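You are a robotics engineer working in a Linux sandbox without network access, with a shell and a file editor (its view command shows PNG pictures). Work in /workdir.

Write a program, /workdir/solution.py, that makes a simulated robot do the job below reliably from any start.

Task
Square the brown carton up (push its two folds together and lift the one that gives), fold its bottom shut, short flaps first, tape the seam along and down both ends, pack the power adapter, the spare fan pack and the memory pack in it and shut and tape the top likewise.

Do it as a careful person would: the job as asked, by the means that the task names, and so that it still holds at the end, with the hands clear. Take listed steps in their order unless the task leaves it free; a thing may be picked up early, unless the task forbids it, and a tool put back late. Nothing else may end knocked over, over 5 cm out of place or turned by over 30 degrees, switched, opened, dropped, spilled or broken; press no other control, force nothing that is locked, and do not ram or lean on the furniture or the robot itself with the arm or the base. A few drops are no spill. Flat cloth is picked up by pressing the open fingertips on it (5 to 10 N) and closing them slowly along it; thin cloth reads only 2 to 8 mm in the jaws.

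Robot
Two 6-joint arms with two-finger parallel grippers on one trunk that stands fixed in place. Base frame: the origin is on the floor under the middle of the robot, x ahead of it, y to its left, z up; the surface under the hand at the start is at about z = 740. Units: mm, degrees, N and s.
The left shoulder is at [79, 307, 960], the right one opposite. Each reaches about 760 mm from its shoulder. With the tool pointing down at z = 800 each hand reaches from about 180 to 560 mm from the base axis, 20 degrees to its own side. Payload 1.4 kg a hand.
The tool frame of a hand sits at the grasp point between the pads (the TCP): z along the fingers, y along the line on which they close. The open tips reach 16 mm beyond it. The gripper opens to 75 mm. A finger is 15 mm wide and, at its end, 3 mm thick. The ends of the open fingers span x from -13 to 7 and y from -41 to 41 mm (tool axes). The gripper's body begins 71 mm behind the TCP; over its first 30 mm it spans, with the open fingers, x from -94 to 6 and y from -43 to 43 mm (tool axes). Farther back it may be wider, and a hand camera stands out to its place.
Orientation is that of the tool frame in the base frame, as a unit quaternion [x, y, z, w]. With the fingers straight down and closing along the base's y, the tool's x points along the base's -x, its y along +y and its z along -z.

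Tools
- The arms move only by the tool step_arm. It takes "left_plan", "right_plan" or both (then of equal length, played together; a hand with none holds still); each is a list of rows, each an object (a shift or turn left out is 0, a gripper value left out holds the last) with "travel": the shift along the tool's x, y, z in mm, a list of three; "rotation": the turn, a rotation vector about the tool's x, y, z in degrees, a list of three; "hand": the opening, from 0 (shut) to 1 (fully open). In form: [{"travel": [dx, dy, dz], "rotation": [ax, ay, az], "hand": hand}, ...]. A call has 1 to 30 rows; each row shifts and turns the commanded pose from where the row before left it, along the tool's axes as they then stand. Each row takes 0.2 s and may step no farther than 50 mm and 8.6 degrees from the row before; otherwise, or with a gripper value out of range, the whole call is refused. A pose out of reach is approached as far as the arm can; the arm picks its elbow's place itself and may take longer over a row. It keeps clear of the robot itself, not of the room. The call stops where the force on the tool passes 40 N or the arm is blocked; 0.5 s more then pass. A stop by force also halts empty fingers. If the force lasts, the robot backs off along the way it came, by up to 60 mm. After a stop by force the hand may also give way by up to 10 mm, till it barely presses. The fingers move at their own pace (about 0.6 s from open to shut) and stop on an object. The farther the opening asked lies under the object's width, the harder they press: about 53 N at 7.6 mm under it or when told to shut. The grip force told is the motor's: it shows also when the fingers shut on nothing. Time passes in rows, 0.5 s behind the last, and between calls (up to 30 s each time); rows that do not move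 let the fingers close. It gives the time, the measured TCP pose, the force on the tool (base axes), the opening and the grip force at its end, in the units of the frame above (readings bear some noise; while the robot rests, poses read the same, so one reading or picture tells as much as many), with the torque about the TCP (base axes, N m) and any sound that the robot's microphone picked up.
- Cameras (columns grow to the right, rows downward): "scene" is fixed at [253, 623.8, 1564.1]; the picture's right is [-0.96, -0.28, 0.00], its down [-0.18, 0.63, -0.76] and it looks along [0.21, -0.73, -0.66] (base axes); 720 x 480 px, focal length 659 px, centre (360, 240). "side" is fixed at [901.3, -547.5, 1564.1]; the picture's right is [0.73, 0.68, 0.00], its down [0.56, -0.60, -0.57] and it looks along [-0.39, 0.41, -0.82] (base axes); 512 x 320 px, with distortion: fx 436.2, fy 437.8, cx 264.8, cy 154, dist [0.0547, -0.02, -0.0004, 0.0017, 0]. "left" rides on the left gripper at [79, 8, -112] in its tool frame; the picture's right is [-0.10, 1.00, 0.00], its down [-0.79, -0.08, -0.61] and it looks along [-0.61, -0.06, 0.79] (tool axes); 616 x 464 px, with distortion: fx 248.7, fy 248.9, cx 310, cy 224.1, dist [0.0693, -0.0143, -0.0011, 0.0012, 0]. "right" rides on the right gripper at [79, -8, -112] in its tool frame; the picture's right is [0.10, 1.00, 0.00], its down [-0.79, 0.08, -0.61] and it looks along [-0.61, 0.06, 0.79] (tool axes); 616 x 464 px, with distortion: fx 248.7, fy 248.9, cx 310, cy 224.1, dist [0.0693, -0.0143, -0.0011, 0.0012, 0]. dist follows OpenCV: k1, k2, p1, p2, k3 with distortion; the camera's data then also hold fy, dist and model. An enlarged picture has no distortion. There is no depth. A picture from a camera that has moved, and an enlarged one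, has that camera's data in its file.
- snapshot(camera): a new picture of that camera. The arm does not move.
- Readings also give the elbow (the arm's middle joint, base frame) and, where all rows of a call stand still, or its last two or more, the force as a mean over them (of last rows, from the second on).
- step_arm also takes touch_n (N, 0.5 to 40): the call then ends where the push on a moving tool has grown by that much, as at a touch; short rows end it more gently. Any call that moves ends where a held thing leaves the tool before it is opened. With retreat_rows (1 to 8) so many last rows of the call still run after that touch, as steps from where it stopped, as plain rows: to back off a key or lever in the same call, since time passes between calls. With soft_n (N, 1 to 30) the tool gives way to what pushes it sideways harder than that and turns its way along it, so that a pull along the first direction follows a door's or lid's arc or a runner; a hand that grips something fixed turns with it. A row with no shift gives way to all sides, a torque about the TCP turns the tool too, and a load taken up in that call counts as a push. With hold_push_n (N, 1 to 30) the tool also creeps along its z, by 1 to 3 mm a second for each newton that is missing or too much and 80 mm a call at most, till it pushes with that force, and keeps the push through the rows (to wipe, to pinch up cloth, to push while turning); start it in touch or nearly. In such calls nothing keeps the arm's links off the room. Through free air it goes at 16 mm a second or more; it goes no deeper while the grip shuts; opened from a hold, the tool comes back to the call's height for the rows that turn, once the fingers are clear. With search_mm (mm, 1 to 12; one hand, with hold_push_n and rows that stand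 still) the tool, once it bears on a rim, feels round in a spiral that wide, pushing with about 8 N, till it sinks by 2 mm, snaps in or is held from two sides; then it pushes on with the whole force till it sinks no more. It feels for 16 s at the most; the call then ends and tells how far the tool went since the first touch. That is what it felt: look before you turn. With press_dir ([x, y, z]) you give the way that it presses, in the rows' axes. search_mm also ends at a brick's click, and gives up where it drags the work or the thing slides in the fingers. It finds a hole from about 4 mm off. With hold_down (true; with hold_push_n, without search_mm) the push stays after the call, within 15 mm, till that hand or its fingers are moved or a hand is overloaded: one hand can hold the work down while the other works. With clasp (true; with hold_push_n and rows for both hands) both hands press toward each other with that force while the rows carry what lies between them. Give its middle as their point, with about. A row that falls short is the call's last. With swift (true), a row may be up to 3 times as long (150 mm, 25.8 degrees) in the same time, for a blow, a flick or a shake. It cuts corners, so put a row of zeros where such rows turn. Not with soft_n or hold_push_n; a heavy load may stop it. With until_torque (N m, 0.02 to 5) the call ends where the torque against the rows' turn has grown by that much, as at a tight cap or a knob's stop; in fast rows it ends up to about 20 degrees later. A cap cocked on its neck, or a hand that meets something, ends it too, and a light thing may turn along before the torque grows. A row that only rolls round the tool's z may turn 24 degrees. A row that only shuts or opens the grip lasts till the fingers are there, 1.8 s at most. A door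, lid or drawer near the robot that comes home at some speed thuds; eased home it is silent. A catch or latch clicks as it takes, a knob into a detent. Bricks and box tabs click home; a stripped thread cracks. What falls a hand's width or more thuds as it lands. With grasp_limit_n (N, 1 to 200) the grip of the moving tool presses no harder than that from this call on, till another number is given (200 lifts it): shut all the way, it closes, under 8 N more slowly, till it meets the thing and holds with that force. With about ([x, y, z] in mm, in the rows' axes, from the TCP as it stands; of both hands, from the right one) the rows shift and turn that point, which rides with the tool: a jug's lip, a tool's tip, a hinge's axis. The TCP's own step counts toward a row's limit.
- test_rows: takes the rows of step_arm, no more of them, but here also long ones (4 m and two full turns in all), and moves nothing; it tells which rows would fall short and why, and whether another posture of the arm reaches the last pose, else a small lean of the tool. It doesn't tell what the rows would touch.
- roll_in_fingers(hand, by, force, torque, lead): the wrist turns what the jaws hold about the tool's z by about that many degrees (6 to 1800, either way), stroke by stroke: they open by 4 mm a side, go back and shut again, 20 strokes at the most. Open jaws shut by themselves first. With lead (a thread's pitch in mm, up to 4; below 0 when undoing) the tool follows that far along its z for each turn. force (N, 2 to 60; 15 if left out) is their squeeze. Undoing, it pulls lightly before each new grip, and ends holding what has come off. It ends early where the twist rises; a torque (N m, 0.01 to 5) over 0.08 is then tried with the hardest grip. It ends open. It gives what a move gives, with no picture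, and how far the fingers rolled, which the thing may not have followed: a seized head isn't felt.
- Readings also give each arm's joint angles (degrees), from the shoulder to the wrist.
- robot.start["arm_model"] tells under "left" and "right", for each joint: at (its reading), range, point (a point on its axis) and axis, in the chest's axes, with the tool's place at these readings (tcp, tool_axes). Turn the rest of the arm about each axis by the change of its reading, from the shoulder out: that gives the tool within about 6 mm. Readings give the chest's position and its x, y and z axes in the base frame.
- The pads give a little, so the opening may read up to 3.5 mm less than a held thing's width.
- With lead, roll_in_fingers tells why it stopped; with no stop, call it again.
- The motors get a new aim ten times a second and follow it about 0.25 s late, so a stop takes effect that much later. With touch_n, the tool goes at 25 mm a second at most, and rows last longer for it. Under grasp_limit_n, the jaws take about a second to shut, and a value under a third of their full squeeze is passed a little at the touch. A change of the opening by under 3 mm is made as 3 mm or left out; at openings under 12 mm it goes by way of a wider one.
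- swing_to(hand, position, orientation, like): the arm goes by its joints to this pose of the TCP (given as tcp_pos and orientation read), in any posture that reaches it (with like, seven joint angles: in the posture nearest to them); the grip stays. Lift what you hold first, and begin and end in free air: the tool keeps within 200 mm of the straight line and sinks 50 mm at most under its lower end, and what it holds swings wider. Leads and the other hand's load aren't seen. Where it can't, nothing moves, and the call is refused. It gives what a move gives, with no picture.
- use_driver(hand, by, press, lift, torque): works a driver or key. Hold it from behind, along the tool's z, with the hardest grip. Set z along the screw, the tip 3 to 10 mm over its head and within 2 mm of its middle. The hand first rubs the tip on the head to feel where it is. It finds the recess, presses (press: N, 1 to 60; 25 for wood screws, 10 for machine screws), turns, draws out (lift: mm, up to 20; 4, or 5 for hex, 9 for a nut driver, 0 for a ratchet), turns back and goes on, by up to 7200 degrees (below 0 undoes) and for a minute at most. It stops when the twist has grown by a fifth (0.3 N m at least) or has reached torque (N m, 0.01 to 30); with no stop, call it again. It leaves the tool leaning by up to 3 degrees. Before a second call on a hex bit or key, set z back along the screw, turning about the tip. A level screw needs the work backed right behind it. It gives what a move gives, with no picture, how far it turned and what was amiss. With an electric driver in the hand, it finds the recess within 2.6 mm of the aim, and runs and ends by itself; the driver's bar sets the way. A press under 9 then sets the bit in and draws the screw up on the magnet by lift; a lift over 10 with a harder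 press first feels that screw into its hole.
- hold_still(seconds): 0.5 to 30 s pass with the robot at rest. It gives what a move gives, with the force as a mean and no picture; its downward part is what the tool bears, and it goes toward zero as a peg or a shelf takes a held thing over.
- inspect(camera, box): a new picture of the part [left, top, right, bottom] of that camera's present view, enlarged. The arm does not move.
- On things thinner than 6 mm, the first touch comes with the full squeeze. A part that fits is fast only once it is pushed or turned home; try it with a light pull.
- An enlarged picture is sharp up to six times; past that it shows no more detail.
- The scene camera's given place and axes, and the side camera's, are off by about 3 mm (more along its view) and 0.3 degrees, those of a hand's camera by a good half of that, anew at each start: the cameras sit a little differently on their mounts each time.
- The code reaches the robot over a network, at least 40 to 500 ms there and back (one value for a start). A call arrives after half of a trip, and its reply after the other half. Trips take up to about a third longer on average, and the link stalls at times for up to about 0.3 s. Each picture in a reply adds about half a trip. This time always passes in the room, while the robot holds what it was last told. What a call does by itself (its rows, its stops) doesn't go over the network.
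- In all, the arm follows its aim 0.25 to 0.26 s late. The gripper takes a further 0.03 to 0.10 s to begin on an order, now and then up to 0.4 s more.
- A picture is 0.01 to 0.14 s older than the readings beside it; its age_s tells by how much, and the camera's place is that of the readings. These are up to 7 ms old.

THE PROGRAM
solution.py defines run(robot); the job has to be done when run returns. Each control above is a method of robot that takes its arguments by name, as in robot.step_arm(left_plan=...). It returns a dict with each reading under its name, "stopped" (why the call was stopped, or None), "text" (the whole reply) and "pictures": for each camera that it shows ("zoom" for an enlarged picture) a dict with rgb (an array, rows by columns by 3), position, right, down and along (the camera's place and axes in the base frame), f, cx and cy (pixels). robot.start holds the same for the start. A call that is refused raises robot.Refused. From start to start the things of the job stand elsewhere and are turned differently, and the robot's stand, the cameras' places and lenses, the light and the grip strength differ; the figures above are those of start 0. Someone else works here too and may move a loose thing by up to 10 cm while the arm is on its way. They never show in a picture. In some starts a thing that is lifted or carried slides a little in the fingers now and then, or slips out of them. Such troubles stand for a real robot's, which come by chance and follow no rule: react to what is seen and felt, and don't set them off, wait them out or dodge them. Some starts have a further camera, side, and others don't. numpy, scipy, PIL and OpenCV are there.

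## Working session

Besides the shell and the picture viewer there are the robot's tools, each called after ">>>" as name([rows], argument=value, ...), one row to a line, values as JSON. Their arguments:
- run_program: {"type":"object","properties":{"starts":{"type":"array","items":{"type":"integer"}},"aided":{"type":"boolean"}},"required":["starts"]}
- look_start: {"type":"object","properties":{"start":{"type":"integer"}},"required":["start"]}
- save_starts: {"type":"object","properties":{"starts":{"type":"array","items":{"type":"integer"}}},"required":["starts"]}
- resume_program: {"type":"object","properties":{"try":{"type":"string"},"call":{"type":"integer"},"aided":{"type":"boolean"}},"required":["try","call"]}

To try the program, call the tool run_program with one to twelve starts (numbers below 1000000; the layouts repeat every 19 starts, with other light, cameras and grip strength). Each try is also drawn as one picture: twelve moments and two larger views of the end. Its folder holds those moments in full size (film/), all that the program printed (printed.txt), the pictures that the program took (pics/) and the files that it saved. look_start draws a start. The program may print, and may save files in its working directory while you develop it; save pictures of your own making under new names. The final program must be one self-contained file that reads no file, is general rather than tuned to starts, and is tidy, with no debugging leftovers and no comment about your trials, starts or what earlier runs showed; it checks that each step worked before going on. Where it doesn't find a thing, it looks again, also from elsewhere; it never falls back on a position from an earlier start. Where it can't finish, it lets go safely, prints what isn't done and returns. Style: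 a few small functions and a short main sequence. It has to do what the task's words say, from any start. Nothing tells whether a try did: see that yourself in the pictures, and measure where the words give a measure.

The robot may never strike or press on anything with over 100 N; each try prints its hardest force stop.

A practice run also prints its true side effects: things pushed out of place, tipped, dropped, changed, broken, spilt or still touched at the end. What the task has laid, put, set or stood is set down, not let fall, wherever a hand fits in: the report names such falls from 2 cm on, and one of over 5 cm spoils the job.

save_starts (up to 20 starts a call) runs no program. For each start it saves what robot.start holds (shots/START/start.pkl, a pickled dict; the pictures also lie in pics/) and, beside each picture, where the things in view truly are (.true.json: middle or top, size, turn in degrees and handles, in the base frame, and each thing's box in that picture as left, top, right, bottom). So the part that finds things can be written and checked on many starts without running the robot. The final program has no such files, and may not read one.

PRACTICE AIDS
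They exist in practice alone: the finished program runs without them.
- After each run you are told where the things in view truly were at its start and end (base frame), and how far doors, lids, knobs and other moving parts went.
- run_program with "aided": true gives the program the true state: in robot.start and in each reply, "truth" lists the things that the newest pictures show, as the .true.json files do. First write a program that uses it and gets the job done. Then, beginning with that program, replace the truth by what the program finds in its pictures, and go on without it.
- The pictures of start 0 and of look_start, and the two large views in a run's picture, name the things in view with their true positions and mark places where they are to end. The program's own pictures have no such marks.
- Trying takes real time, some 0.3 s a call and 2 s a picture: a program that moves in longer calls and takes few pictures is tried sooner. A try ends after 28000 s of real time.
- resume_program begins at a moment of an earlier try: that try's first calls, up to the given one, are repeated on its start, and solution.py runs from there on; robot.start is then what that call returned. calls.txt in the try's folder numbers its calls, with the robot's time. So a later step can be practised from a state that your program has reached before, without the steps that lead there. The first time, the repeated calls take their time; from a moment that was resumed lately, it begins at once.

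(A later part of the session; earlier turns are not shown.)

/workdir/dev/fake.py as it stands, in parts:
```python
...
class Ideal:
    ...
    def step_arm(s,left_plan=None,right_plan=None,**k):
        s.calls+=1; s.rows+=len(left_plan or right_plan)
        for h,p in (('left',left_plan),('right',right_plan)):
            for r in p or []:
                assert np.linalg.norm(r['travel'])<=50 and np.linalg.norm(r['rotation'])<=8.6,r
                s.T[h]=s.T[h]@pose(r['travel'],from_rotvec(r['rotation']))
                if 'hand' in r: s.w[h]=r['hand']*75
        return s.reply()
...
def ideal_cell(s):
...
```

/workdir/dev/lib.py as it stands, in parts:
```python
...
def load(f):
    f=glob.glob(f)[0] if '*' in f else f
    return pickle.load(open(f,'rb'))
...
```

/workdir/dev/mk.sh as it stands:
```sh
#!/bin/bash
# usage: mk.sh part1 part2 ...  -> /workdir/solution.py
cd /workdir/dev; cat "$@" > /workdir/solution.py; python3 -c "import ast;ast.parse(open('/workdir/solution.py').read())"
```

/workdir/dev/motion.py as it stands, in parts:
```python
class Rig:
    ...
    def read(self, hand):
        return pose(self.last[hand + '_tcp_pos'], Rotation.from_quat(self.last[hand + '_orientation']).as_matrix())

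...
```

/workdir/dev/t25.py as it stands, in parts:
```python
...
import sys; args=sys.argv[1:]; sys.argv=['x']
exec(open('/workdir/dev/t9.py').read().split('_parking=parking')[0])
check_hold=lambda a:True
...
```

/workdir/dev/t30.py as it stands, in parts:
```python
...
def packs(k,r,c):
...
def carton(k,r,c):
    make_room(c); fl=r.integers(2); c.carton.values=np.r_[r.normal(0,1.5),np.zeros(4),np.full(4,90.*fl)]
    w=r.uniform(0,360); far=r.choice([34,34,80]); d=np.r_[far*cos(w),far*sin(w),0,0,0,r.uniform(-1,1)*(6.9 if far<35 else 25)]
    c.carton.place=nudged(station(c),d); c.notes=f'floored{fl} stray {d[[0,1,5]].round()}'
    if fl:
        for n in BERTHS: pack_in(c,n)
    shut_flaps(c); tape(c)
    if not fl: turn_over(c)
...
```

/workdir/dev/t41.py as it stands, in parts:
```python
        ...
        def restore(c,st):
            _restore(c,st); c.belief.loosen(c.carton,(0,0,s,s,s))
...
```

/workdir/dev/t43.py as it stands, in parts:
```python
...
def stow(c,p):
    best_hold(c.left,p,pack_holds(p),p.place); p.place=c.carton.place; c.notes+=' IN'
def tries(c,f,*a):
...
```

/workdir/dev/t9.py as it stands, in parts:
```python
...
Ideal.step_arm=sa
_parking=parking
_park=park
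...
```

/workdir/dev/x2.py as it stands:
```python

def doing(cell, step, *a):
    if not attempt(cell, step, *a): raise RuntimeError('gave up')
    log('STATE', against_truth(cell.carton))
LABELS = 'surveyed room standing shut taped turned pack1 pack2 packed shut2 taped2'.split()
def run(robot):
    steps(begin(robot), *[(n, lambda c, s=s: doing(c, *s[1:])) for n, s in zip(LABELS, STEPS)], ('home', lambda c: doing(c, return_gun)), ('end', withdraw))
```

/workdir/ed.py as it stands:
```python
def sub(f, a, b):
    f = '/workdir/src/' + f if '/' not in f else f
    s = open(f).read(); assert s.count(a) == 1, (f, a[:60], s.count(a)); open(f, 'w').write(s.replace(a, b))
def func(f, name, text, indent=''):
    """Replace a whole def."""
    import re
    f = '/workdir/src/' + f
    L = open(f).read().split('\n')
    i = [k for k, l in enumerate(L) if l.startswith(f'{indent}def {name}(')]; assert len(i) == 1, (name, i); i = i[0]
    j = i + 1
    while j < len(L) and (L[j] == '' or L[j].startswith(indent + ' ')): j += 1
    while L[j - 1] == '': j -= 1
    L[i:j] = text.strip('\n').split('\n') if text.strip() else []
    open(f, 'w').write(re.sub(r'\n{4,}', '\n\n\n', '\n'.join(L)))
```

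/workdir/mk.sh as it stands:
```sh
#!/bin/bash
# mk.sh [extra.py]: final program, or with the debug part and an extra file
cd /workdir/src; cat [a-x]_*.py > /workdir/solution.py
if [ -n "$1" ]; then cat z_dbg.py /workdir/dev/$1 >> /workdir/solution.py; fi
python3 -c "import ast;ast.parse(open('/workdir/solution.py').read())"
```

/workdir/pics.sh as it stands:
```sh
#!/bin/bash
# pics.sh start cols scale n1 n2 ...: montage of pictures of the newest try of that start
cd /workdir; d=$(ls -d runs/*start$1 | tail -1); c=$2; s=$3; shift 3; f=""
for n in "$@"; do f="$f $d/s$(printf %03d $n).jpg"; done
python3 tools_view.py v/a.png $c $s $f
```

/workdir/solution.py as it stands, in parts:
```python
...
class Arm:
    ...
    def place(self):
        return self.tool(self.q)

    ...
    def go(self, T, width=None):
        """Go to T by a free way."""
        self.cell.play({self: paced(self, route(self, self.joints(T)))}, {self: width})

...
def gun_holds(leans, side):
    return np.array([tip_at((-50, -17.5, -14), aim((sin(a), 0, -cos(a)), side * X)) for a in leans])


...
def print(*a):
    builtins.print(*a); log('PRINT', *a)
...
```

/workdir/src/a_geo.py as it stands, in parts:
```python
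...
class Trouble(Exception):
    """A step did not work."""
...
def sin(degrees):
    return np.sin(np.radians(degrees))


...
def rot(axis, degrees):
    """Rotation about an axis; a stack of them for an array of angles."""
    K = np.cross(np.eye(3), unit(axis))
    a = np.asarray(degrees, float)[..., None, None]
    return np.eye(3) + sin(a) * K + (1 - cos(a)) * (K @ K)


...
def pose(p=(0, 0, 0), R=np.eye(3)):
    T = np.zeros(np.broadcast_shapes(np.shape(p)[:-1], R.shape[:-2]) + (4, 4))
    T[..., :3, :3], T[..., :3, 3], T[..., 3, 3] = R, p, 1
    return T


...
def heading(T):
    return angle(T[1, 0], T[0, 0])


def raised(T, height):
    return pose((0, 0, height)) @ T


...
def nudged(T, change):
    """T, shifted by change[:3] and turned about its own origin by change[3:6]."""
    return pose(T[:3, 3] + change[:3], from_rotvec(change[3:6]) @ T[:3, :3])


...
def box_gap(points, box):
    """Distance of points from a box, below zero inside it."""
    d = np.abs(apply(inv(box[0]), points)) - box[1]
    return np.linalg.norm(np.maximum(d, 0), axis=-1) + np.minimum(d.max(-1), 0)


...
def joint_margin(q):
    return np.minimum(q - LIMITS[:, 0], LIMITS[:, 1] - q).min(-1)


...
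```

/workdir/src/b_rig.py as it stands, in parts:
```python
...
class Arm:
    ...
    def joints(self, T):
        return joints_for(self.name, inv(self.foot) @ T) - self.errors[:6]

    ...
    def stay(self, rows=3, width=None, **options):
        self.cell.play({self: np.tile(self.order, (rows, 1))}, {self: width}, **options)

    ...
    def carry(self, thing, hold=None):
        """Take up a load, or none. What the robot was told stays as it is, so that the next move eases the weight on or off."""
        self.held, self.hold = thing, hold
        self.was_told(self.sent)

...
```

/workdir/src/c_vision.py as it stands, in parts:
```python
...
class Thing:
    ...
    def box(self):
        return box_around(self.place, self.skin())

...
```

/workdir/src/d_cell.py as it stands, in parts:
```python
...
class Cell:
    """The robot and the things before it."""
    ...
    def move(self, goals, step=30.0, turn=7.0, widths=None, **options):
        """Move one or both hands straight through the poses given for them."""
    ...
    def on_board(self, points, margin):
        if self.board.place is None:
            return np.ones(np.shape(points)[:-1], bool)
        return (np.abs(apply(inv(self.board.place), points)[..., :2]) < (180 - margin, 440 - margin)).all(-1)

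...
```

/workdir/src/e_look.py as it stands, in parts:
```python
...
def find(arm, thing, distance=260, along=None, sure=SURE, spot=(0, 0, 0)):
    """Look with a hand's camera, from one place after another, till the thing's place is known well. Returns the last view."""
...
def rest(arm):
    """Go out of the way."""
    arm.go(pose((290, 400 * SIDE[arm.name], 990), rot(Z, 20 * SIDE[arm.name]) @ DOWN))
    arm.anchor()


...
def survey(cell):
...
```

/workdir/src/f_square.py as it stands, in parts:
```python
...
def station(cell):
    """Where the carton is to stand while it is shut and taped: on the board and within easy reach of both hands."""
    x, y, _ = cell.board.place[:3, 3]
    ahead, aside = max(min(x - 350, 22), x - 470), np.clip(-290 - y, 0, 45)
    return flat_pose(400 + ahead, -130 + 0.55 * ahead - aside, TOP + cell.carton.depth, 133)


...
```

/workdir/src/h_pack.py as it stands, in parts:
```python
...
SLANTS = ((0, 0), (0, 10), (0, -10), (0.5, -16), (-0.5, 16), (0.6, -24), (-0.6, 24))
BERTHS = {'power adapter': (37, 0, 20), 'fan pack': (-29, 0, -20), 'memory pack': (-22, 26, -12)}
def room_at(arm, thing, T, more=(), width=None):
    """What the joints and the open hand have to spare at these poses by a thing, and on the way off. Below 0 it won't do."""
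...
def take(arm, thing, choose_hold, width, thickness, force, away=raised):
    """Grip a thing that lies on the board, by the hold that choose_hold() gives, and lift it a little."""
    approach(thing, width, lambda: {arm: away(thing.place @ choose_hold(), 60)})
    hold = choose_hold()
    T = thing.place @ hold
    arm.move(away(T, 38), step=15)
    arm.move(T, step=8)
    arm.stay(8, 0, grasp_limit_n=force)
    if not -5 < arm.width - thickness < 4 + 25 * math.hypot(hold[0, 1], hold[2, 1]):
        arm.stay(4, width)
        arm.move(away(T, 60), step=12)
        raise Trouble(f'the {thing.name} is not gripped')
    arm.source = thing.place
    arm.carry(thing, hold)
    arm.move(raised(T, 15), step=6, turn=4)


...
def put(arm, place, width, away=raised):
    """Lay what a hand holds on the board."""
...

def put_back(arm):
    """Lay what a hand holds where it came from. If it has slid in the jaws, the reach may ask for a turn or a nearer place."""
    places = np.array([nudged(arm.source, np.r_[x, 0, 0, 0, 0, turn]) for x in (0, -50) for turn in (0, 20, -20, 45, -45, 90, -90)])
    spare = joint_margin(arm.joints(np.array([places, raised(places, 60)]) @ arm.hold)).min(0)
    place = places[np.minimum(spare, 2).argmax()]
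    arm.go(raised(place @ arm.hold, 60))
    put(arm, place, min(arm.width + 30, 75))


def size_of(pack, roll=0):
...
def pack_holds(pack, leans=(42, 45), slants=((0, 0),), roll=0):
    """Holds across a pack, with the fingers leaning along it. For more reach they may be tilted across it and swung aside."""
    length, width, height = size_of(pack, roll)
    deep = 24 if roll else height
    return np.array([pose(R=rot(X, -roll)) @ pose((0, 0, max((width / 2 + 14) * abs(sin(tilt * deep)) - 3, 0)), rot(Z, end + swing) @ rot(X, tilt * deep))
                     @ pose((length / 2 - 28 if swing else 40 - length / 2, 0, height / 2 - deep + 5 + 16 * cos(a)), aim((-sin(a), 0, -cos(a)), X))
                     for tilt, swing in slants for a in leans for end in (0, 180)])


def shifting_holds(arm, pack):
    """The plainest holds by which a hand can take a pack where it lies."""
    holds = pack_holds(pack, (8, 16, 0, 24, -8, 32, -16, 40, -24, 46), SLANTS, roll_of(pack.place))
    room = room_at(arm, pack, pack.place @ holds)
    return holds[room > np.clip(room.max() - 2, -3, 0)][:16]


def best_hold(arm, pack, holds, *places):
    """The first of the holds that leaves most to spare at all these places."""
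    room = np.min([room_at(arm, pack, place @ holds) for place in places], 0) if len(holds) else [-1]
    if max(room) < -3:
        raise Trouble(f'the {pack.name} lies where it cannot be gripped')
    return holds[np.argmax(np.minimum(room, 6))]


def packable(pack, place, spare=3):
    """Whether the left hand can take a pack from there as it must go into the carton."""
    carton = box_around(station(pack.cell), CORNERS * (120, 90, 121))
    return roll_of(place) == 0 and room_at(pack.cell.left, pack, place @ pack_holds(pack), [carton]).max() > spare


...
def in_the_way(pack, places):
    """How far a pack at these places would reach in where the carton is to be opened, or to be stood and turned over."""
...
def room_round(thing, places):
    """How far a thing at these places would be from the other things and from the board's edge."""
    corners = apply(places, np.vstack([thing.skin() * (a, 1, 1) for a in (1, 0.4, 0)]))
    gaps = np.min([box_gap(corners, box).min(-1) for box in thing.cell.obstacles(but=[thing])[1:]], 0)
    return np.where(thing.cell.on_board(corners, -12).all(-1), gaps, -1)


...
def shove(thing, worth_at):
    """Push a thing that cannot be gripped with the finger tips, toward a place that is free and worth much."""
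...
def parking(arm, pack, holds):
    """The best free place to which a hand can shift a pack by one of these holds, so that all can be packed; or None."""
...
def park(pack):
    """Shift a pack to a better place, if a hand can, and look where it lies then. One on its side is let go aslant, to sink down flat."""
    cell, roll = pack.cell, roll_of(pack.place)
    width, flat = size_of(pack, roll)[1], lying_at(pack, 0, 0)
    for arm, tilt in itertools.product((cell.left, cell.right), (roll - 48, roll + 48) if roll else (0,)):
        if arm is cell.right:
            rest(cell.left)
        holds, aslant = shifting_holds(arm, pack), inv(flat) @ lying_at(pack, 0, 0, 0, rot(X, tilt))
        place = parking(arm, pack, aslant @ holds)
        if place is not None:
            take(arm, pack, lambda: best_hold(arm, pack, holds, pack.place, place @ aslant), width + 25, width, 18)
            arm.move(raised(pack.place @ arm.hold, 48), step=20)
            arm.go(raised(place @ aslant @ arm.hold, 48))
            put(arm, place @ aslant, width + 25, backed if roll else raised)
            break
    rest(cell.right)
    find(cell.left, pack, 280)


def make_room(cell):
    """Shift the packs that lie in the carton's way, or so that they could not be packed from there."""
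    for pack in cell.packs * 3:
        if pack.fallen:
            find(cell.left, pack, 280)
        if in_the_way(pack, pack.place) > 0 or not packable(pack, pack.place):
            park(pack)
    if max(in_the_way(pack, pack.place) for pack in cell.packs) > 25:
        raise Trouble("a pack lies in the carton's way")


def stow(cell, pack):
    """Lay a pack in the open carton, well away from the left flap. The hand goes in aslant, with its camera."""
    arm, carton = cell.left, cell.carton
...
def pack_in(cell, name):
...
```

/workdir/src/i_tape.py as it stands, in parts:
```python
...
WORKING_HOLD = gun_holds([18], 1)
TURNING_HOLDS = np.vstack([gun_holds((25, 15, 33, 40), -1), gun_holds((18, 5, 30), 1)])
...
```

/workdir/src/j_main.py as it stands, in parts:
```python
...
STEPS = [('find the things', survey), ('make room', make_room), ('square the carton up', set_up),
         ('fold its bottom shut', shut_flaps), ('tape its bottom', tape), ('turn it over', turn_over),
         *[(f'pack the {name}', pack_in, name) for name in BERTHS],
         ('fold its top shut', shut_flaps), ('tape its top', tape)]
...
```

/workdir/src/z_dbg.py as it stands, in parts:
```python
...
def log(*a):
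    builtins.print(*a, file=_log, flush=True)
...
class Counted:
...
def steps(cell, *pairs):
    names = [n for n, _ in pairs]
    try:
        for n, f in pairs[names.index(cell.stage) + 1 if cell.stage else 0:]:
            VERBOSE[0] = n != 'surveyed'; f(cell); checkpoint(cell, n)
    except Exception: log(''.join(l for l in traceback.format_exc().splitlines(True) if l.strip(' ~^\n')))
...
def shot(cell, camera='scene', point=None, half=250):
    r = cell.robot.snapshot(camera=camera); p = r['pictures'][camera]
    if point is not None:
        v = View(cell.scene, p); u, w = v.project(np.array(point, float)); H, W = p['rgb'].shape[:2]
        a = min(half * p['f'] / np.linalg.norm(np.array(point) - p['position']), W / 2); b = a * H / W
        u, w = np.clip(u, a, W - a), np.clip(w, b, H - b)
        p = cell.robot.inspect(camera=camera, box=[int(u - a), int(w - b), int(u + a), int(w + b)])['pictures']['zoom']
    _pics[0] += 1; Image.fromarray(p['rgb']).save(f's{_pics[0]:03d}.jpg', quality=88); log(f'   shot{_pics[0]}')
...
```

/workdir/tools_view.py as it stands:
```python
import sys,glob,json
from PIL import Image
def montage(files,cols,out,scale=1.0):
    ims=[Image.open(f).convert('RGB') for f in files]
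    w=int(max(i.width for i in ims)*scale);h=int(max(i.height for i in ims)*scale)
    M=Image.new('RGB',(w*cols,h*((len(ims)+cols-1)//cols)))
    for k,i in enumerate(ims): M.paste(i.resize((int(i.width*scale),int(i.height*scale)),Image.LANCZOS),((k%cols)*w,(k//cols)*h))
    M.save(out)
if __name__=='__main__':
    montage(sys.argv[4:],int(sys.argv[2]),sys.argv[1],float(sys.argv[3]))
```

```bash
cd /workdir && grep -n "^def rot\b\|^def rot(" -A4 src/a_geo.py && cp solution.py dev/solution_111_dbg.py && mkdir -p dev/src111 && cp src/*.py dev/src111/ && cat > /tmp/e1.py <<'E'
exec(open('/workdir/ed.py').read())
sub('h_pack.py', "max((width / 2 + 14) * abs(sin(tilt * deep)) - 3, 0)", "max((width / 2 + 14) * abs(sin(tilt * deep)) - 7, 0)")
func('h_pack.py', 'best_hold', '''def squared(thing, holds):
    """These holds as they will be once the closing jaws have turned the thing square to them."""
    up, closing = thing.place[2, :3], holds[..., :3, 1]
    return pose(R=rot(up, np.degrees(np.arctan(closing[..., 0] / (closing @ np.cross(up, X)))))) @ holds


def best_hold(arm, thing, holds, goal=None):
    """The first of the holds that leaves most to spare where the thing lies and where it is to go."""
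    room = room_at(arm, thing, thing.place @ holds) if len(holds) else np.array([-9])
    if goal is not None:
        room = np.minimum(room, room_at(arm, thing, goal @ squared(thing, holds)))
    if room.max() < -3:
        raise Trouble(f'the {thing.name} lies where it cannot be gripped')
    return holds[np.argmax(np.minimum(room, 6))]
''')
E
grep -n "best_hold" src/*.py; python3 - <<'E'
exec(open('/workdir/dev/lib.py').read())
print(gun_holds((25,15),-1)[:, :3,1], rot(np.array([0,0,1.]), np.array([10,20.])).shape)
E
```

```text
45:def rot(axis, degrees):
46-    """Rotation about an axis; a stack of them for an array of angles."""
47-    K = np.cross(np.eye(3), unit(axis))
48-    a = np.asarray(degrees, float)[..., None, None]
49-    return np.eye(3) + sin(a) * K + (1 - cos(a)) * (K @ K)
src/h_pack.py:87:def best_hold(arm, pack, holds, *places):
src/h_pack.py:187:            take(arm, pack, lambda: best_hold(arm, pack, holds, pack.place, place @ aslant), width + 25, width, 18)
src/h_pack.py:211:    take(arm, pack, lambda: best_hold(arm, pack, pack_holds(pack), pack.place), width + 25, width, 18)
src/i_tape.py:66:            take(arm, gun, lambda: best_hold(arm, gun, TURNING_HOLDS, gun.place, goal), 55, 23, 200)
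src/i_tape.py:94:    take(arm, gun, lambda: best_hold(arm, gun, WORKING_HOLD, gun.place), 55, 23, 200)
[[0. 1. 0.]
 [0. 1. 0.]] (2, 3, 3)
```

```bash
cd /workdir && cat >> /tmp/e1.py <<'E'
sub('h_pack.py', """        place = parking(arm, pack, aslant @ holds)
        if place is not None:
            take(arm, pack, lambda: best_hold(arm, pack, holds, pack.place, place @ aslant), width + 25, width, 18)
            arm.move(raised(pack.place @ arm.hold, 48), step=20)
            arm.go(raised(place @ aslant @ arm.hold, 48))
""", """        place = parking(arm, pack, aslant @ squared(pack, holds))
        if place is not None:
            take(arm, pack, lambda: best_hold(arm, pack, holds, place @ aslant), width + 25, width, 18)
            arm.carry(pack, squared(pack, arm.hold))
            arm.move(raised(arm.aim, 44), step=20)
            arm.go(raised(place @ aslant @ arm.hold, 59))
""")
sub('h_pack.py', "best_hold(arm, pack, pack_holds(pack), pack.place)", "best_hold(arm, pack, pack_holds(pack))")
sub('i_tape.py', "best_hold(arm, gun, TURNING_HOLDS, gun.place, goal)", "best_hold(arm, gun, TURNING_HOLDS, goal)")
sub('i_tape.py', "best_hold(arm, gun, WORKING_HOLD, gun.place)", "best_hold(arm, gun, WORKING_HOLD)")
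func('h_pack.py', 'make_room', '''def make_room(cell):
    """Shift the packs that lie in the carton's way, or so that they could not be packed from there."""
    for lap, pack in itertools.product(range(4), cell.packs):
        if pack.fallen:
            find(cell.left, pack, 280)
        if lap == 2 and in_the_way(pack, pack.place) > 25:
            shove(pack, lambda places: -3 * in_the_way(pack, places))
            find(cell.left, pack, 280)
        if in_the_way(pack, pack.place) > 0 or not packable(pack, pack.place):
            park(pack)
    if max(in_the_way(pack, pack.place) for pack in cell.packs) > 25:
        raise Trouble("a pack lies in the carton's way")
''')
func('h_pack.py', 'put_back', '''def put_back(arm):
    """Lay what a hand holds where it came from, or nearer if that was off the board. The reach may ask for a turn or a nearer place."""
    shifts = (0, -50) if arm.cell.on_board(arm.source[:3, 3], 0) else (-80, -40, 0)
    places = np.array([nudged(arm.source, np.r_[x, 0, 0, 0, 0, turn]) for x in shifts for turn in (0, 20, -20, 45, -45, 90, -90)])
    spare = joint_margin(arm.joints(np.array([places, raised(places, 60)]) @ arm.hold)).min(0)
    place = places[np.minimum(spare, 2).argmax()]
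    arm.go(raised(place @ arm.hold, 60))
    put(arm, place, min(arm.width + 30, 75))
''')
E
python3 /tmp/e1.py && diff -r src dev/src111 | head -120; grep -n "def fall" -A14 src/c_vision.py
```

```text
diff -r src/h_pack.py dev/src111/h_pack.py
54,56c54,55
<     """Lay what a hand holds where it came from, or nearer if that was off the board. The reach may ask for a turn or a nearer place."""
<     shifts = (0, -50) if arm.cell.on_board(arm.source[:3, 3], 0) else (-80, -40, 0)
<     places = np.array([nudged(arm.source, np.r_[x, 0, 0, 0, 0, turn]) for x in shifts for turn in (0, 20, -20, 45, -45, 90, -90)])
---
>     """Lay what a hand holds where it came from. If it has slid in the jaws, the reach may ask for a turn or a nearer place."""
>     places = np.array([nudged(arm.source, np.r_[x, 0, 0, 0, 0, turn]) for x in (0, -50) for turn in (0, 20, -20, 45, -45, 90, -90)])
76c75
<     return np.array([pose(R=rot(X, -roll)) @ pose((0, 0, max((width / 2 + 14) * abs(sin(tilt * deep)) - 7, 0)), rot(Z, end + swing) @ rot(X, tilt * deep))
---
>     return np.array([pose(R=rot(X, -roll)) @ pose((0, 0, max((width / 2 + 14) * abs(sin(tilt * deep)) - 3, 0)), rot(Z, end + swing) @ rot(X, tilt * deep))
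88,100c87,91
< def squared(thing, holds):
<     """These holds as they will be once the closing jaws have turned the thing square to them."""
<     up, closing = thing.place[2, :3], holds[..., :3, 1]
<     return pose(R=rot(up, np.degrees(np.arctan(closing[..., 0] / (closing @ np.cross(up, X)))))) @ holds
< 
< 
< def best_hold(arm, thing, holds, goal=None):
<     """The first of the holds that leaves most to spare where the thing lies and where it is to go."""
<     room = room_at(arm, thing, thing.place @ holds) if len(holds) else np.array([-9])
<     if goal is not None:
<         room = np.minimum(room, room_at(arm, thing, goal @ squared(thing, holds)))
<     if room.max() < -3:
<         raise Trouble(f'the {thing.name} lies where it cannot be gripped')
---
> def best_hold(arm, pack, holds, *places):
>     """The first of the holds that leaves most to spare at all these places."""
>     room = np.min([room_at(arm, pack, place @ holds) for place in places], 0) if len(holds) else [-1]
>     if max(room) < -3:
>         raise Trouble(f'the {pack.name} lies where it cannot be gripped')
194c185
<         place = parking(arm, pack, aslant @ squared(pack, holds))
---
>         place = parking(arm, pack, aslant @ holds)
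196,199c187,189
<             take(arm, pack, lambda: best_hold(arm, pack, holds, place @ aslant), width + 25, width, 18)
<             arm.carry(pack, squared(pack, arm.hold))
<             arm.move(raised(arm.aim, 44), step=20)
<             arm.go(raised(place @ aslant @ arm.hold, 59))
---
>             take(arm, pack, lambda: best_hold(arm, pack, holds, pack.place, place @ aslant), width + 25, width, 18)
>             arm.move(raised(pack.place @ arm.hold, 48), step=20)
>             arm.go(raised(place @ aslant @ arm.hold, 48))
208c198
<     for lap, pack in itertools.product(range(4), cell.packs):
---
>     for pack in cell.packs * 3:
211,213d200
<         if lap == 2 and in_the_way(pack, pack.place) > 25:
<             shove(pack, lambda places: -3 * in_the_way(pack, places))
<             find(cell.left, pack, 280)
224c211
<     take(arm, pack, lambda: best_hold(arm, pack, pack_holds(pack)), width + 25, width, 18)
---
>     take(arm, pack, lambda: best_hold(arm, pack, pack_holds(pack), pack.place), width + 25, width, 18)
diff -r src/i_tape.py dev/src111/i_tape.py
66c66
<             take(arm, gun, lambda: best_hold(arm, gun, TURNING_HOLDS, goal), 55, 23, 200)
---
>             take(arm, gun, lambda: best_hold(arm, gun, TURNING_HOLDS, gun.place, goal), 55, 23, 200)
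94c94
<     take(arm, gun, lambda: best_hold(arm, gun, WORKING_HOLD), 55, 23, 200)
---
>     take(arm, gun, lambda: best_hold(arm, gun, WORKING_HOLD, gun.place), 55, 23, 200)
277:    def fall(self, place):
278-        """It may have come to rest in any of its ways, or lean on something."""
279-        self.expect((20, 20, 7, 11, 11, 10), *[(lying_at(self, *place[:2, 3], heading(place), R), self.values) for R in self.RESTS])
280-
281-    def correct(self, change):
282-        if self.place is not None:
283-            self.place, self.values = nudged(self.place, change), self.values + change[6:]
284-
285-
286-class Gun(Thing):
287-    """Its x runs from the handle to the nose and its z along the reel's hub. Its parts are reel, roller, handle and the plate under them,
288-    which only hides the others."""
289-
290-    outlined = 3
291-    RESTS = [rot(Y, pitch) @ rot(X, roll) for pitch, roll in ((0, 0), (0, 180), (-21, -90), (-6, 90), (-12, -50), (-12, -130), (18, 0), (18, 180))]
--
320:    def fall(self, place):
321-        """It may stand or lie now, and be skewed."""
322-        x, y, yaw, skews = *place[:2, 3], heading(place), (0,) if self.floored else (3, 20, 45, 88)
323-        guesses = [(flat_pose(x, y, TOP + self.depth, yaw), skew) for skew in skews[:2]]
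324-        guesses += [(flat_pose(x, y, TOP + 3.5 + 75 * cos(skew), yaw - 90) @ pose(R=LYING), skew) for skew in skews]
325-        self.expect(np.r_[20, 20, 3, 1, 1, 10, 8, np.full(8, 5.0)], *[(T, np.r_[skew, self.values[1:]]) for T, skew in guesses])
326-
327-    def parts(self, values=None):
328-        skew, *flaps = self.values if values is None else values
329-        across, parts = np.array([sin(skew), cos(skew), 0]), []
330-        for k, (middle, way, length, height) in enumerate(((110 * X, across, 75, 41.5), (-110 * X, -across, 75, 41.5),
331-                                                           (75 * across, -X, 110, 45.5), (-75 * across, X, 110, 45.5))):
332-            out = np.array([way[1], -way[0], 0])
333-            middle = middle + 1.75 * out
334-            parts.append(middle + CORNERS @ np.array([length * way, 1.75 * out, height * Z]))
```

```bash
cd /workdir && sed -i 's/best_hold(c.left,p,pack_holds(p),p.place)/best_hold(c.left,p,pack_holds(p))/' dev/t43.py && export OMP_NUM_THREADS=1 && nproc && (time python3 dev/t14.py) 2>&1 | cut -c1-160 | tail -25
```

```text
1
0 OK 3359 --- lay_tapeR[26,4,99]
1 OK 3220 - lay_tapeR[24,4,99]
2 OK 3191 -- stand_upL[12,3,99] lay_tapeR[23,0,99]
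3 OK 3251 -- push_foldL[45,0,0] lay_tapeR[26,4,99]
4 OK 3294 -- push_foldL[46,0,0] lay_tapeR[24,4,99]
5 OK 3289 -- lay_tapeR[25,4,99]
6 OK 3429 --- lay_tapeR[24,4,99]
7 OK 3149 - stand_upL[13,4,99] lay_tapeR[24,4,99]
8 OK 3375 --- lay_tapeR[24,4,99]
9 the power adapter lies out of reach [('pack_in', 265), ('shove', 164)] fold_shorR[12,64,-22] crease_leR[12,73,-24] fold_longR[11,51,-19] lay_tapeR[33,4,99] ti
10 OK 3323 -- lay_tapeR[24,4,99]
11 OK 3316 -- lay_tapeR[24,4,99]
12 OK 3239 - lay_tapeR[24,4,99]
13 OK 3226 - lay_tapeR[25,4,99]
14 OK 3310 -- crease_leR[11,49,-20] lay_tapeR[27,4,99]
15 OK 3155 - push_foldL[47,0,0] lay_tapeR[24,4,99]
16 OK 3284 -- fold_shorR[11,64,-20] crease_leR[11,49,-24] fold_longR[13,51,-19] lay_tapeR[31,4,99] tip_overR[11,76,-20]
17 OK 3196 - lay_tapeR[24,4,99]
18 OK 3242 - lay_tapeR[24,4,99]

real	3m11.284s
user	6m3.218s
sys	0m2.269s
```

```bash
cd /workdir && export OMP_NUM_THREADS=1 && cat > dev/t48.py <<'E'
import sys; args=sys.argv[1:]; sys.argv=['x']
exec(open('/workdir/dev/t9.py').read().split('_parking=parking')[0])
exec(__import__('os').environ.get('VAR',''))
_put=put
def d(P): return f'{P[0,3]:.0f},{P[1,3]:.0f},y{heading(P):.0f}'
def put(arm,place,width,away=raised):
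    t=arm.held; print(' ',arm.name,t.name,d(arm.source),'->',d(place),'gap',room_round(t,place[None]).round(),'way',in_the_way(t,place).round()); _put(arm,place,width,away)
    print('     packable',[(p.name[0],bool(packable(p,p.place))) for p in arm.cell.packs])
_sh=shove
def shove(p,*a):
    print('  shove',p.name,d(p.place)); _sh(p,*a)
lies_inside=lambda p:box_gap(p.place[:3,3],p.cell.carton.box())<-10
for s in map(int,args):
    c=ideal_cell(s); survey(c); print(s,'board',d(c.board.place),'station',d(station(c)),[(p.name[0],d(p.place)) for p in c.packs])
    try:
        make_room(c); print(' |')
        c.carton.values=np.r_[0,np.zeros(4),np.full(4,90.)]; c.carton.place=station(c)
        for n in BERTHS: pack_in(c,n)
    except Trouble as e: print(e)
E
python3 dev/t48.py 9; mv src src_new; mv dev/src111 src; python3 dev/t48.py 9; mv src dev/src111; mv src_new src; head -20 dev/lib.py
```

```text
9 board 556,-258,y0 station 486,-83,y133 [('f', '429,-16,y-25'), ('p', '690,-16,y81'), ('m', '677,125,y-5')]
  left fan pack 429,-16,y-25 -> 431,127,y-55 gap [149.] way -14.0
     packable [('f', True), ('p', False), ('m', True)]
 |
  left fan pack 431,127,y-55 -> 431,127,y-55 gap [39.] way -14.0
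     packable [('f', True), ('p', False), ('m', True)]
  left memory pack 677,125,y-5 -> 631,127,y-5 gap [60.] way -87.0
     packable [('f', True), ('p', False), ('m', True)]
  shove power adapter 690,-16,y81
  left fan pack 431,127,y-55 -> 431,127,y-55 gap [39.] way -14.0
     packable [('f', True), ('p', False), ('m', True)]
  left memory pack 631,127,y-5 -> 631,127,y-5 gap [68.] way -87.0
     packable [('f', True), ('p', False), ('m', True)]
  shove power adapter 680,-70,y81
  left fan pack 431,127,y-55 -> 431,127,y-55 gap [39.] way -14.0
     packable [('f', True), ('p', False), ('m', True)]
  left memory pack 631,127,y-5 -> 631,127,y-5 gap [68.] way -87.0
     packable [('f', True), ('p', False), ('m', True)]
  shove power adapter 686,-101,y57
the power adapter lies out of reach
9 board 556,-258,y0 station 486,-83,y133 [('f', '429,-16,y-25'), ('p', '690,-16,y81'), ('m', '677,125,y-5')]
  left fan pack 429,-16,y-25 -> 431,127,y-55 gap [149.] way -14.0
     packable [('f', True), ('p', False), ('m', True)]
  right power adapter 690,-16,y81 -> 581,52,y126 gap [49.] way -13.0
     packable [('f', True), ('p', False), ('m', True)]
 |
import glob
for _f in sorted(glob.glob('/workdir/src/[a-x]_*.py')): exec(compile(open(_f).read(),_f,'exec'))
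import pickle,json,time
from PIL import Image
np.set_printoptions(precision=1, suppress=True, linewidth=220)
def load(f):
    f=glob.glob(f)[0] if '*' in f else f
    return pickle.load(open(f,'rb'))
def save(im,f='/workdir/v/a.png'): Image.fromarray(np.asarray(im).astype(np.uint8)).save(f)
def sheet(ims,cols=3,scale=1,f='/workdir/v/a.png'):
    ims=[cv2.resize(i,(int(616*scale),int(464*scale)),interpolation=cv2.INTER_AREA) for i in ims]
    ims+=[0*ims[0]]*(-len(ims)%cols); save(np.vstack([np.hstack(ims[k:k+cols]) for k in range(0,len(ims),cols)]),f)
def things(s):
    d={}
    for k in (s%19,s%19+19):
        for f in glob.glob(f'/workdir/shots/{k}/pics/*.true.json'):
            for t in json.load(open(f))['things']: d.setdefault(t['name'],t)
    return d
class Fake:
    def __init__(s,start): s.start=start
```

```bash
cd /workdir && export OMP_NUM_THREADS=1 && cat > dev/t49.py <<'E'
import sys; args=sys.argv[1:]; sys.argv=['x']
exec(open('/workdir/dev/t9.py').read().split('_parking=parking')[0])
c=ideal_cell(9); survey(c); p=c.packs[1]; rest(c.left); rest(c.right)
leans=(8, 16, 0, 24, -8, 32, -16, 40, -24, 46)
for a in (c.left,c.right):
    H=pack_holds(p,leans,SLANTS); r=room_at(a,p,p.place@H); jm=joint_margin(a.joints(p.place@H)); jm2=joint_margin(a.joints(raised(p.place@H,60)))
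    print(a.name,[(SLANTS[k//20],leans[k%20//2],k%2,round(r[k],1),round(jm[k],1),round(jm2[k],1)) for k in np.argsort(-r)[:6]])
    h=shifting_holds(a,p); print(len(h), parking(a,p,h) is None, parking(a,p,squared(p,h)) is None)
E
python3 dev/t49.py | sed 's/np.float64//g'; grep -n "def arm_balls" -B12 -A22 src/a_geo.py src/b_rig.py | cut -c1-200
```

```text
left [((-0.6, 24), 46, np.int64(0), (-24.5), (-17.6), (-20.5)), ((-0.6, 24), 40, np.int64(0), (-34.4), (-26.4), (-30.4)), ((-0.5, 16), 46, np.int64(0), (-43.9), (-36.4), (-39.9)), ((-0.6, 24), 32, np.int64(0), (-49.5), (-40.3), (-45.5)), ((-0.5, 16), 40, np.int64(0), (-52.0), (-43.5), (-48.0)), ((-0.5, 16), 32, np.int64(0), (-64.4), (-54.9), (-60.4))]
0 True True
right [((0.6, -24), 46, np.int64(1), (0.6), (23.2), (20.5)), ((0.5, -16), 46, np.int64(1), (-0.9), (9.9), (4.6)), ((0.6, -24), 40, np.int64(1), (-5.7), (7.5), (-1.7)), ((0.5, -16), 40, np.int64(1), (-23.1), (-15.1), (-19.1)), ((0.6, -24), 32, np.int64(1), (-33.5), (-24.4), (-29.5)), ((0.5, -16), 32, np.int64(1), (-41.2), (-31.9), (-37.2))]
2 True True
src/a_geo.py-198-    return np.array([a @ (np.cross(point - o, force) + torque) for a, o in zip(axes, origins)])
src/a_geo.py-199-
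src/a_geo.py-200-
src/a_geo.py-201-def hand_parts(hand, width):
src/a_geo.py-202-    """Corners of the convex parts of a hand in its tool frame: the fingers, the body and the camera."""
src/a_geo.py-203-    w = width / 2
src/a_geo.py-204-    finger = np.array([(-4, w, 16), (4, w, 16), (-4, w + 3, 16), (4, w + 3, 16), (-16, w, -5), (-16, w + 6, -5), (6, w + 8, -5),
src/a_geo.py-205-                       (-45, w + 8, -30), (6, w + 15, -30), (-84, w, -64), (-84, w + 12, -64), (6, w, -64), (6, w + 26, -62)])
src/a_geo.py-206-    camera = np.array([79, 8 * SIDE[hand], -112]) + 17 * CORNERS
src/a_geo.py-207-    return [finger, finger * (1, -1, 1), block((-94, -48, -101), (6, 48, -66)), camera]
src/a_geo.py-208-
src/a_geo.py-209-
src/a_geo.py:210:def arm_balls(hand, q, width, load=np.zeros((0, 3))):
src/a_geo.py-211-    """Middles and radii of balls that cover the arm from the elbow on, with what the hand holds."""
src/a_geo.py-212-    f = link_frames(hand, q)
src/a_geo.py-213-    skin = np.vstack(hand_parts(hand, width) + [load, [(-44, y, z) for y in (-48, 48) for z in (-66, -101)], [(-94, 0, -85), (35, 0, -120)]])
src/a_geo.py-214-    groups = ((f[5], skin, 0), (f[5], [(-44, 0, -125), (-44, 0, -165)], 38), (f[2], [(0, 0, 74), (0, 0, 37), (0, 0, 0)], 48),
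src/a_geo.py-215-              (f[1], [(-60, 0, z) for z in range(0, 220, 50)], 42))
src/a_geo.py-216-    return np.concatenate([apply(T, p) for T, p, _ in groups], -2), np.concatenate([[r] * len(p) for _, p, r in groups])
```

```bash
cd /workdir && cat > dev/x10.py <<'E'
def run(robot):
    cell = Cell(Counted(robot)); restore(cell, pickle.load(open('/workdir/runs/111_start160/s044.pkl', 'rb'))['state']); cell.last = robot.start
    def both():
        shot(cell, 'left'); shot(cell, 'scene', (280, 0, 760), 110)
    both()
    for w in (58, 46, 30):
        cell.last = robot.step_arm(left_plan=[{'hand': w / 75}] + [{}] * 4, grasp_limit_n=18)
        a = cell.left; log(w, a.width, a.tip, a.force, a.place[:3, 1], a.place[:3, 2], [(t['name'], t['centre']) for t in cell.last.get('truth') or [] if 'adap' in t['name']])
        both()
E
./mk.sh x10.py
```

```text
(no output)
```

>>> resume_program(try="111_start160", call=104, aided=true)

```text
start 160: the program ran to its end; ended at 248 s after 15 calls; force stops 0; side effects: pk adapter is still touched; picture: runs/112_start160/film.png
truly, at the start (base frame, mm): brown carton middle [380.0, -255.0, 750.0], turned -90.0 degrees; power adapter middle [502.0, -68.0, 763.0], turned -87.0 degrees; brown carton inside top [340.0, -255.0, 826.0], turned -90.0 degrees; spare fan pack middle [357.0, -94.0, 761.0], turned 87.0 degrees; memory pack middle [350.0, 10.0, 758.0], turned 171.0 degrees; brown carton back bottom flap middle [296.0, -405.0, 759.0], turned to 0.0 degrees (shut 90.0, open 0.0); brown carton front bottom flap middle [296.0, -255.0, 750.0], turned to 0.0 degrees (shut 90.0, open 0.0); brown carton left bottom flap middle [300.0, -220.0, 756.0], turned to 0.0 degrees (shut 90.0, open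 0.0); brown carton back wall middle [380.0, -405.0, 759.0], turned to 178.0 degrees (shut 90.0, open 0.0); brown carton left wall middle [380.0, -220.0, 756.0], turned to 2.0 degrees (shut 90.0, open 0.0); grey work board middle [410.0, -330.0, 744.0], turned -90.0 degrees; brown carton back top flap middle [464.0, -405.0, 759.0], turned to 0.0 degrees (shut 90.0, open 0.0); brown carton front top flap middle [464.0, -255.0, 750.0], turned to 0.0 degrees (shut 90.0, open 0.0); brown carton left top flap middle [460.0, -220.0, 756.0], turned to 0.0 degrees (shut 90.0, open 0.0); red tape gun middle [406.0, -638.0, 777.0], turned 6.0 degrees
truly, at the end (base frame, mm): power adapter middle [282.0, -15.0, 763.0], turned 5.0 degrees; brown carton inside top [341.0, -255.0, 826.0], turned -90.0 degrees; spare fan pack middle [488.0, 53.0, 761.0], turned 72.0 degrees; memory pack middle [337.0, 17.0, 758.0], turned 178.0 degrees; brown carton left bottom flap middle [300.0, -220.0, 756.0], turned to 0.0 degrees (shut 90.0, open 0.0); brown carton back bottom flap middle [296.0, -405.0, 759.0], turned to 0.0 degrees (shut 90.0, open 0.0); brown carton back wall middle [380.0, -405.0, 759.0], turned to 178.0 degrees (shut 90.0, open 0.0); brown carton left wall middle [380.0, -220.0, 756.0], turned to 2.0 degrees (shut 90.0, open 0.0); brown carton front bottom flap middle [296.0, -255.0, 750.0], turned to 0.0 degrees (shut 90.0, open 0.0); grey work board middle [410.0, -330.0, 744.0], turned -90.0 degrees; brown carton back top flap middle [464.0, -405.0, 759.0], turned to 0.0 degrees (shut 90.0, open 0.0); brown carton left top flap middle [460.0, -220.0, 756.0], turned to 0.0 degrees (shut 90.0, open 0.0); brown carton front top flap middle [464.0, -255.0, 750.0], turned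 to 0.0 degrees (shut 90.0, open 0.0); red tape gun middle [406.0, -638.0, 777.0], turned 6.0 degrees
truly, parts that move: brown carton back bottom flap turns from 90 (shut) to 0 (open) degrees: 0 at the start, 0 to 0 on the way, 0 at the end; brown carton front bottom flap turns from 90 (shut) to 0 (open) degrees: 0 at the start, 0 to 0 on the way, 0 at the end; brown carton left bottom flap turns from 90 (shut) to 0 (open) degrees: 0 at the start, 0 to 0 on the way, 0 at the end; brown carton back wall turns from 90 (shut) to 0 (open) degrees: 178 at the start, 178 to 178 on the way, 178 at the end; brown carton left wall turns from 90 (shut) to 0 (open) degrees: 2 at the start, 2 to 2 on the way, 2 at the end; brown carton back top flap turns from 90 (shut) to 0 (open) degrees: 0 at the start, 0 to 0 on the way, 0 at the end; brown carton front top flap turns from 90 (shut) to 0 (open) degrees: 0 at the start, 0 to 0 on the way, 0 at the end; brown carton left top flap turns from 90 (shut) to 0 (open) degrees: 0 at the start, 0 to 0 on the way, 0 at the end
```

```bash
cd /workdir && cat runs/112_start160/log.txt; ./pics.sh 160 4 0.7 1 3 5 7 2 4 6 8
```

```text
   shot1
   shot2
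58 59.4 [271.    8.9 765.4] [ 0.1 -0.9  1.9] [0.8 0.4 0.3] [ 0.3  0.2 -0.9] [('power adapter', [280.0, -15.0, 763.0])]
   shot3
   shot4
46 47.9 [272.5  10.6 766.9] [ 0.  -0.5  2.3] [0.8 0.4 0.3] [ 0.3  0.2 -0.9] [('power adapter', [280.0, -15.0, 763.0])]
   shot5
   shot6
30 30.4 [268.9   9.2 770. ] [-1.8 -0.8  5.3] [0.8 0.4 0.3] [ 0.3  0.2 -0.9] [('power adapter', [282.0, -15.0, 763.0])]
   shot7
   shot8
```

View /workdir/v/a.png

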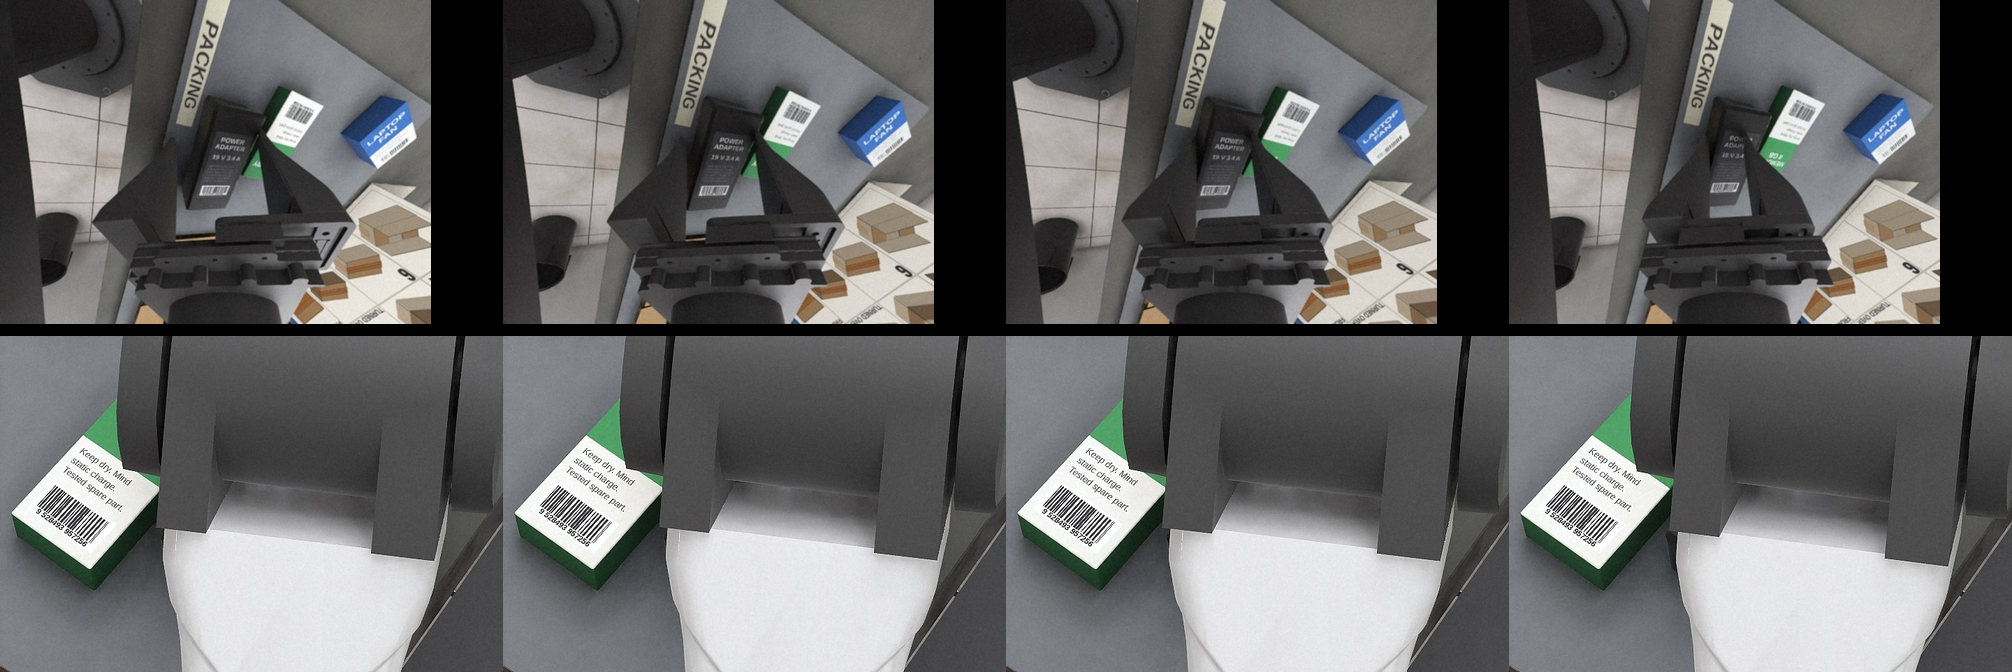

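```bash
cd /workdir && cat > /tmp/e2.py <<'E'
exec(open('/workdir/ed.py').read())
sub('h_pack.py', "abs(sin(tilt * deep)) - 7, 0)", "abs(sin(tilt * deep)) - 3, 0)")
sub('h_pack.py', '''    """Grip a thing that lies on the board, by the hold that choose_hold() gives, and lift it a little."""''',
'''    """Grip a thing that lies on the board, by the hold that choose_hold() gives, and lift it a little.

    Jaws that close aslant have little to spare, so for them the arm's lag is made up first."""''')
sub('h_pack.py', '''    arm.move(T, step=8)
    arm.stay(8, 0, grasp_limit_n=force)
''', '''    arm.move(T, step=8)
    if abs(T[2, 1]) > 0.1:
        arm.move(pose(np.clip(T[:3, 3] - arm.place[:3, 3], -7, 7)) @ T, step=4)
    arm.stay(8, 0, grasp_limit_n=force)
''')
E
python3 /tmp/e2.py; export OMP_NUM_THREADS=1; python3 dev/t48.py 9; python3 -c "
import pickle
for n in (39,41,44): print(n,pickle.load(open(f'/workdir/runs/111_start160/s{n:03d}.pkl','rb'))['state']['n'])"; sed -n 86,92p runs/111_start160/calls.txt
```

```text
9 board 556,-258,y0 station 486,-83,y133 [('f', '429,-16,y-25'), ('p', '690,-16,y81'), ('m', '677,125,y-5')]
  left fan pack 429,-16,y-25 -> 431,127,y-55 gap [149.] way -14.0
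     packable [('f', True), ('p', False), ('m', True)]
  right power adapter 690,-16,y81 -> 581,52,y96 gap [31.] way 5.0
     packable [('f', True), ('p', False), ('m', True)]
  left power adapter 581,52,y96 -> 581,52,y126 gap [49.] way -13.0
     packable [('f', True), ('p', True), ('m', True)]
 |
39 94
41 98
44 117
86 195.5 s step_arm
87 201.9 s step_arm
88 202.9 s swing_to
89 204.7 s step_arm
90 205.8 s swing_to
91 207.0 s step_arm
92 208.0 s swing_to
```

```bash
cd /workdir && cat > dev/x10.py <<'E'
exec(open('/workdir/dev/x2.py').read())
def run(robot):
    cell = Cell(Counted(robot)); restore(cell, pickle.load(open('/workdir/runs/111_start160/s041.pkl', 'rb'))['state']); cell.last = robot.start; cell.stage = 'surveyed'
    steps(cell, *[(n, lambda c, s=s: doing(c, *s[1:])) for n, s in zip(LABELS, STEPS)][:2])
E
./mk.sh x10.py
```

```text
(no output)
```

>>> resume_program(try="111_start160", call=98, aided=true)

```text
start 160: the program ran to its end; ended at 527 s after 135 calls; force stops 0; side effects: none; picture: runs/113_start160/film.png
truly, at the start (base frame, mm): brown carton middle [380.0, -255.0, 750.0], turned -90.0 degrees; power adapter middle [502.0, -68.0, 763.0], turned -87.0 degrees; brown carton inside top [340.0, -255.0, 826.0], turned -90.0 degrees; spare fan pack middle [357.0, -94.0, 761.0], turned 87.0 degrees; memory pack middle [350.0, 10.0, 758.0], turned 171.0 degrees; brown carton back bottom flap middle [296.0, -405.0, 759.0], turned to 0.0 degrees (shut 90.0, open 0.0); brown carton front bottom flap middle [296.0, -255.0, 750.0], turned to 0.0 degrees (shut 90.0, open 0.0); brown carton left bottom flap middle [300.0, -220.0, 756.0], turned to 0.0 degrees (shut 90.0, open 0.0); brown carton back wall middle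 [380.0, -405.0, 759.0], turned to 178.0 degrees (shut 90.0, open 0.0); brown carton left wall middle [380.0, -220.0, 756.0], turned to 2.0 degrees (shut 90.0, open 0.0); grey work board middle [410.0, -330.0, 744.0], turned -90.0 degrees; brown carton back top flap middle [464.0, -405.0, 759.0], turned to 0.0 degrees (shut 90.0, open 0.0); brown carton front top flap middle [464.0, -255.0, 750.0], turned to 0.0 degrees (shut 90.0, open 0.0); brown carton left top flap middle [460.0, -220.0, 756.0], turned to 0.0 degrees (shut 90.0, open 0.0); red tape gun middle [406.0, -638.0, 777.0], turned 6.0 degrees
truly, at the end (base frame, mm): brown carton middle [380.0, -255.0, 750.0], turned -90.0 degrees; power adapter middle [258.0, -2.0, 763.0], turned 8.0 degrees; brown carton inside top [341.0, -255.0, 826.0], turned -90.0 degrees; spare fan pack middle [488.0, 54.0, 761.0], turned 72.0 degrees; memory pack middle [354.0, 39.0, 758.0], turned -161.0 degrees; brown carton back bottom flap middle [296.0, -405.0, 759.0], turned to 0.0 degrees (shut 90.0, open 0.0); brown carton back wall middle [380.0, -405.0, 759.0], turned to 178.0 degrees (shut 90.0, open 0.0); brown carton front bottom flap middle [296.0, -255.0, 750.0], turned to 0.0 degrees (shut 90.0, open 0.0); grey work board middle [410.0, -330.0, 744.0], turned -90.0 degrees; brown carton back top flap middle [464.0, -405.0, 759.0], turned to 0.0 degrees (shut 90.0, open 0.0); brown carton left bottom flap middle [300.0, -220.0, 756.0], turned to 0.0 degrees (shut 90.0, open 0.0); brown carton left wall middle [380.0, -220.0, 756.0], turned to 2.0 degrees (shut 90.0, open 0.0); brown carton front top flap middle [464.0, -255.0, 750.0], turned to 0.0 degrees (shut 90.0, open 0.0); brown carton left top flap middle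 [460.0, -220.0, 756.0], turned to 0.0 degrees (shut 90.0, open 0.0); red tape gun middle [406.0, -638.0, 777.0], turned 6.0 degrees
truly, parts that move: brown carton back bottom flap turns from 90 (shut) to 0 (open) degrees: 0 at the start, 0 to 0 on the way, 0 at the end; brown carton front bottom flap turns from 90 (shut) to 0 (open) degrees: 0 at the start, 0 to 0 on the way, 0 at the end; brown carton left bottom flap turns from 90 (shut) to 0 (open) degrees: 0 at the start, 0 to 0 on the way, 0 at the end; brown carton back wall turns from 90 (shut) to 0 (open) degrees: 178 at the start, 178 to 178 on the way, 178 at the end; brown carton left wall turns from 90 (shut) to 0 (open) degrees: 2 at the start, 2 to 2 on the way, 2 at the end; brown carton back top flap turns from 90 (shut) to 0 (open) degrees: 0 at the start, 0 to 0 on the way, 0 at the end; brown carton front top flap turns from 90 (shut) to 0 (open) degrees: 0 at the start, 0 to 0 on the way, 0 at the end; brown carton left top flap turns from 90 (shut) to 0 (open) degrees: 0 at the start, 0 to 0 on the way, 0 at the end
Trouble: the power adapter is not gripped.
Trouble: the power adapter is not gripped.
Trouble: the power adapter is not gripped.
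Trouble: the power adapter is not gripped.
Trouble: the power adapter is not gripped.
```

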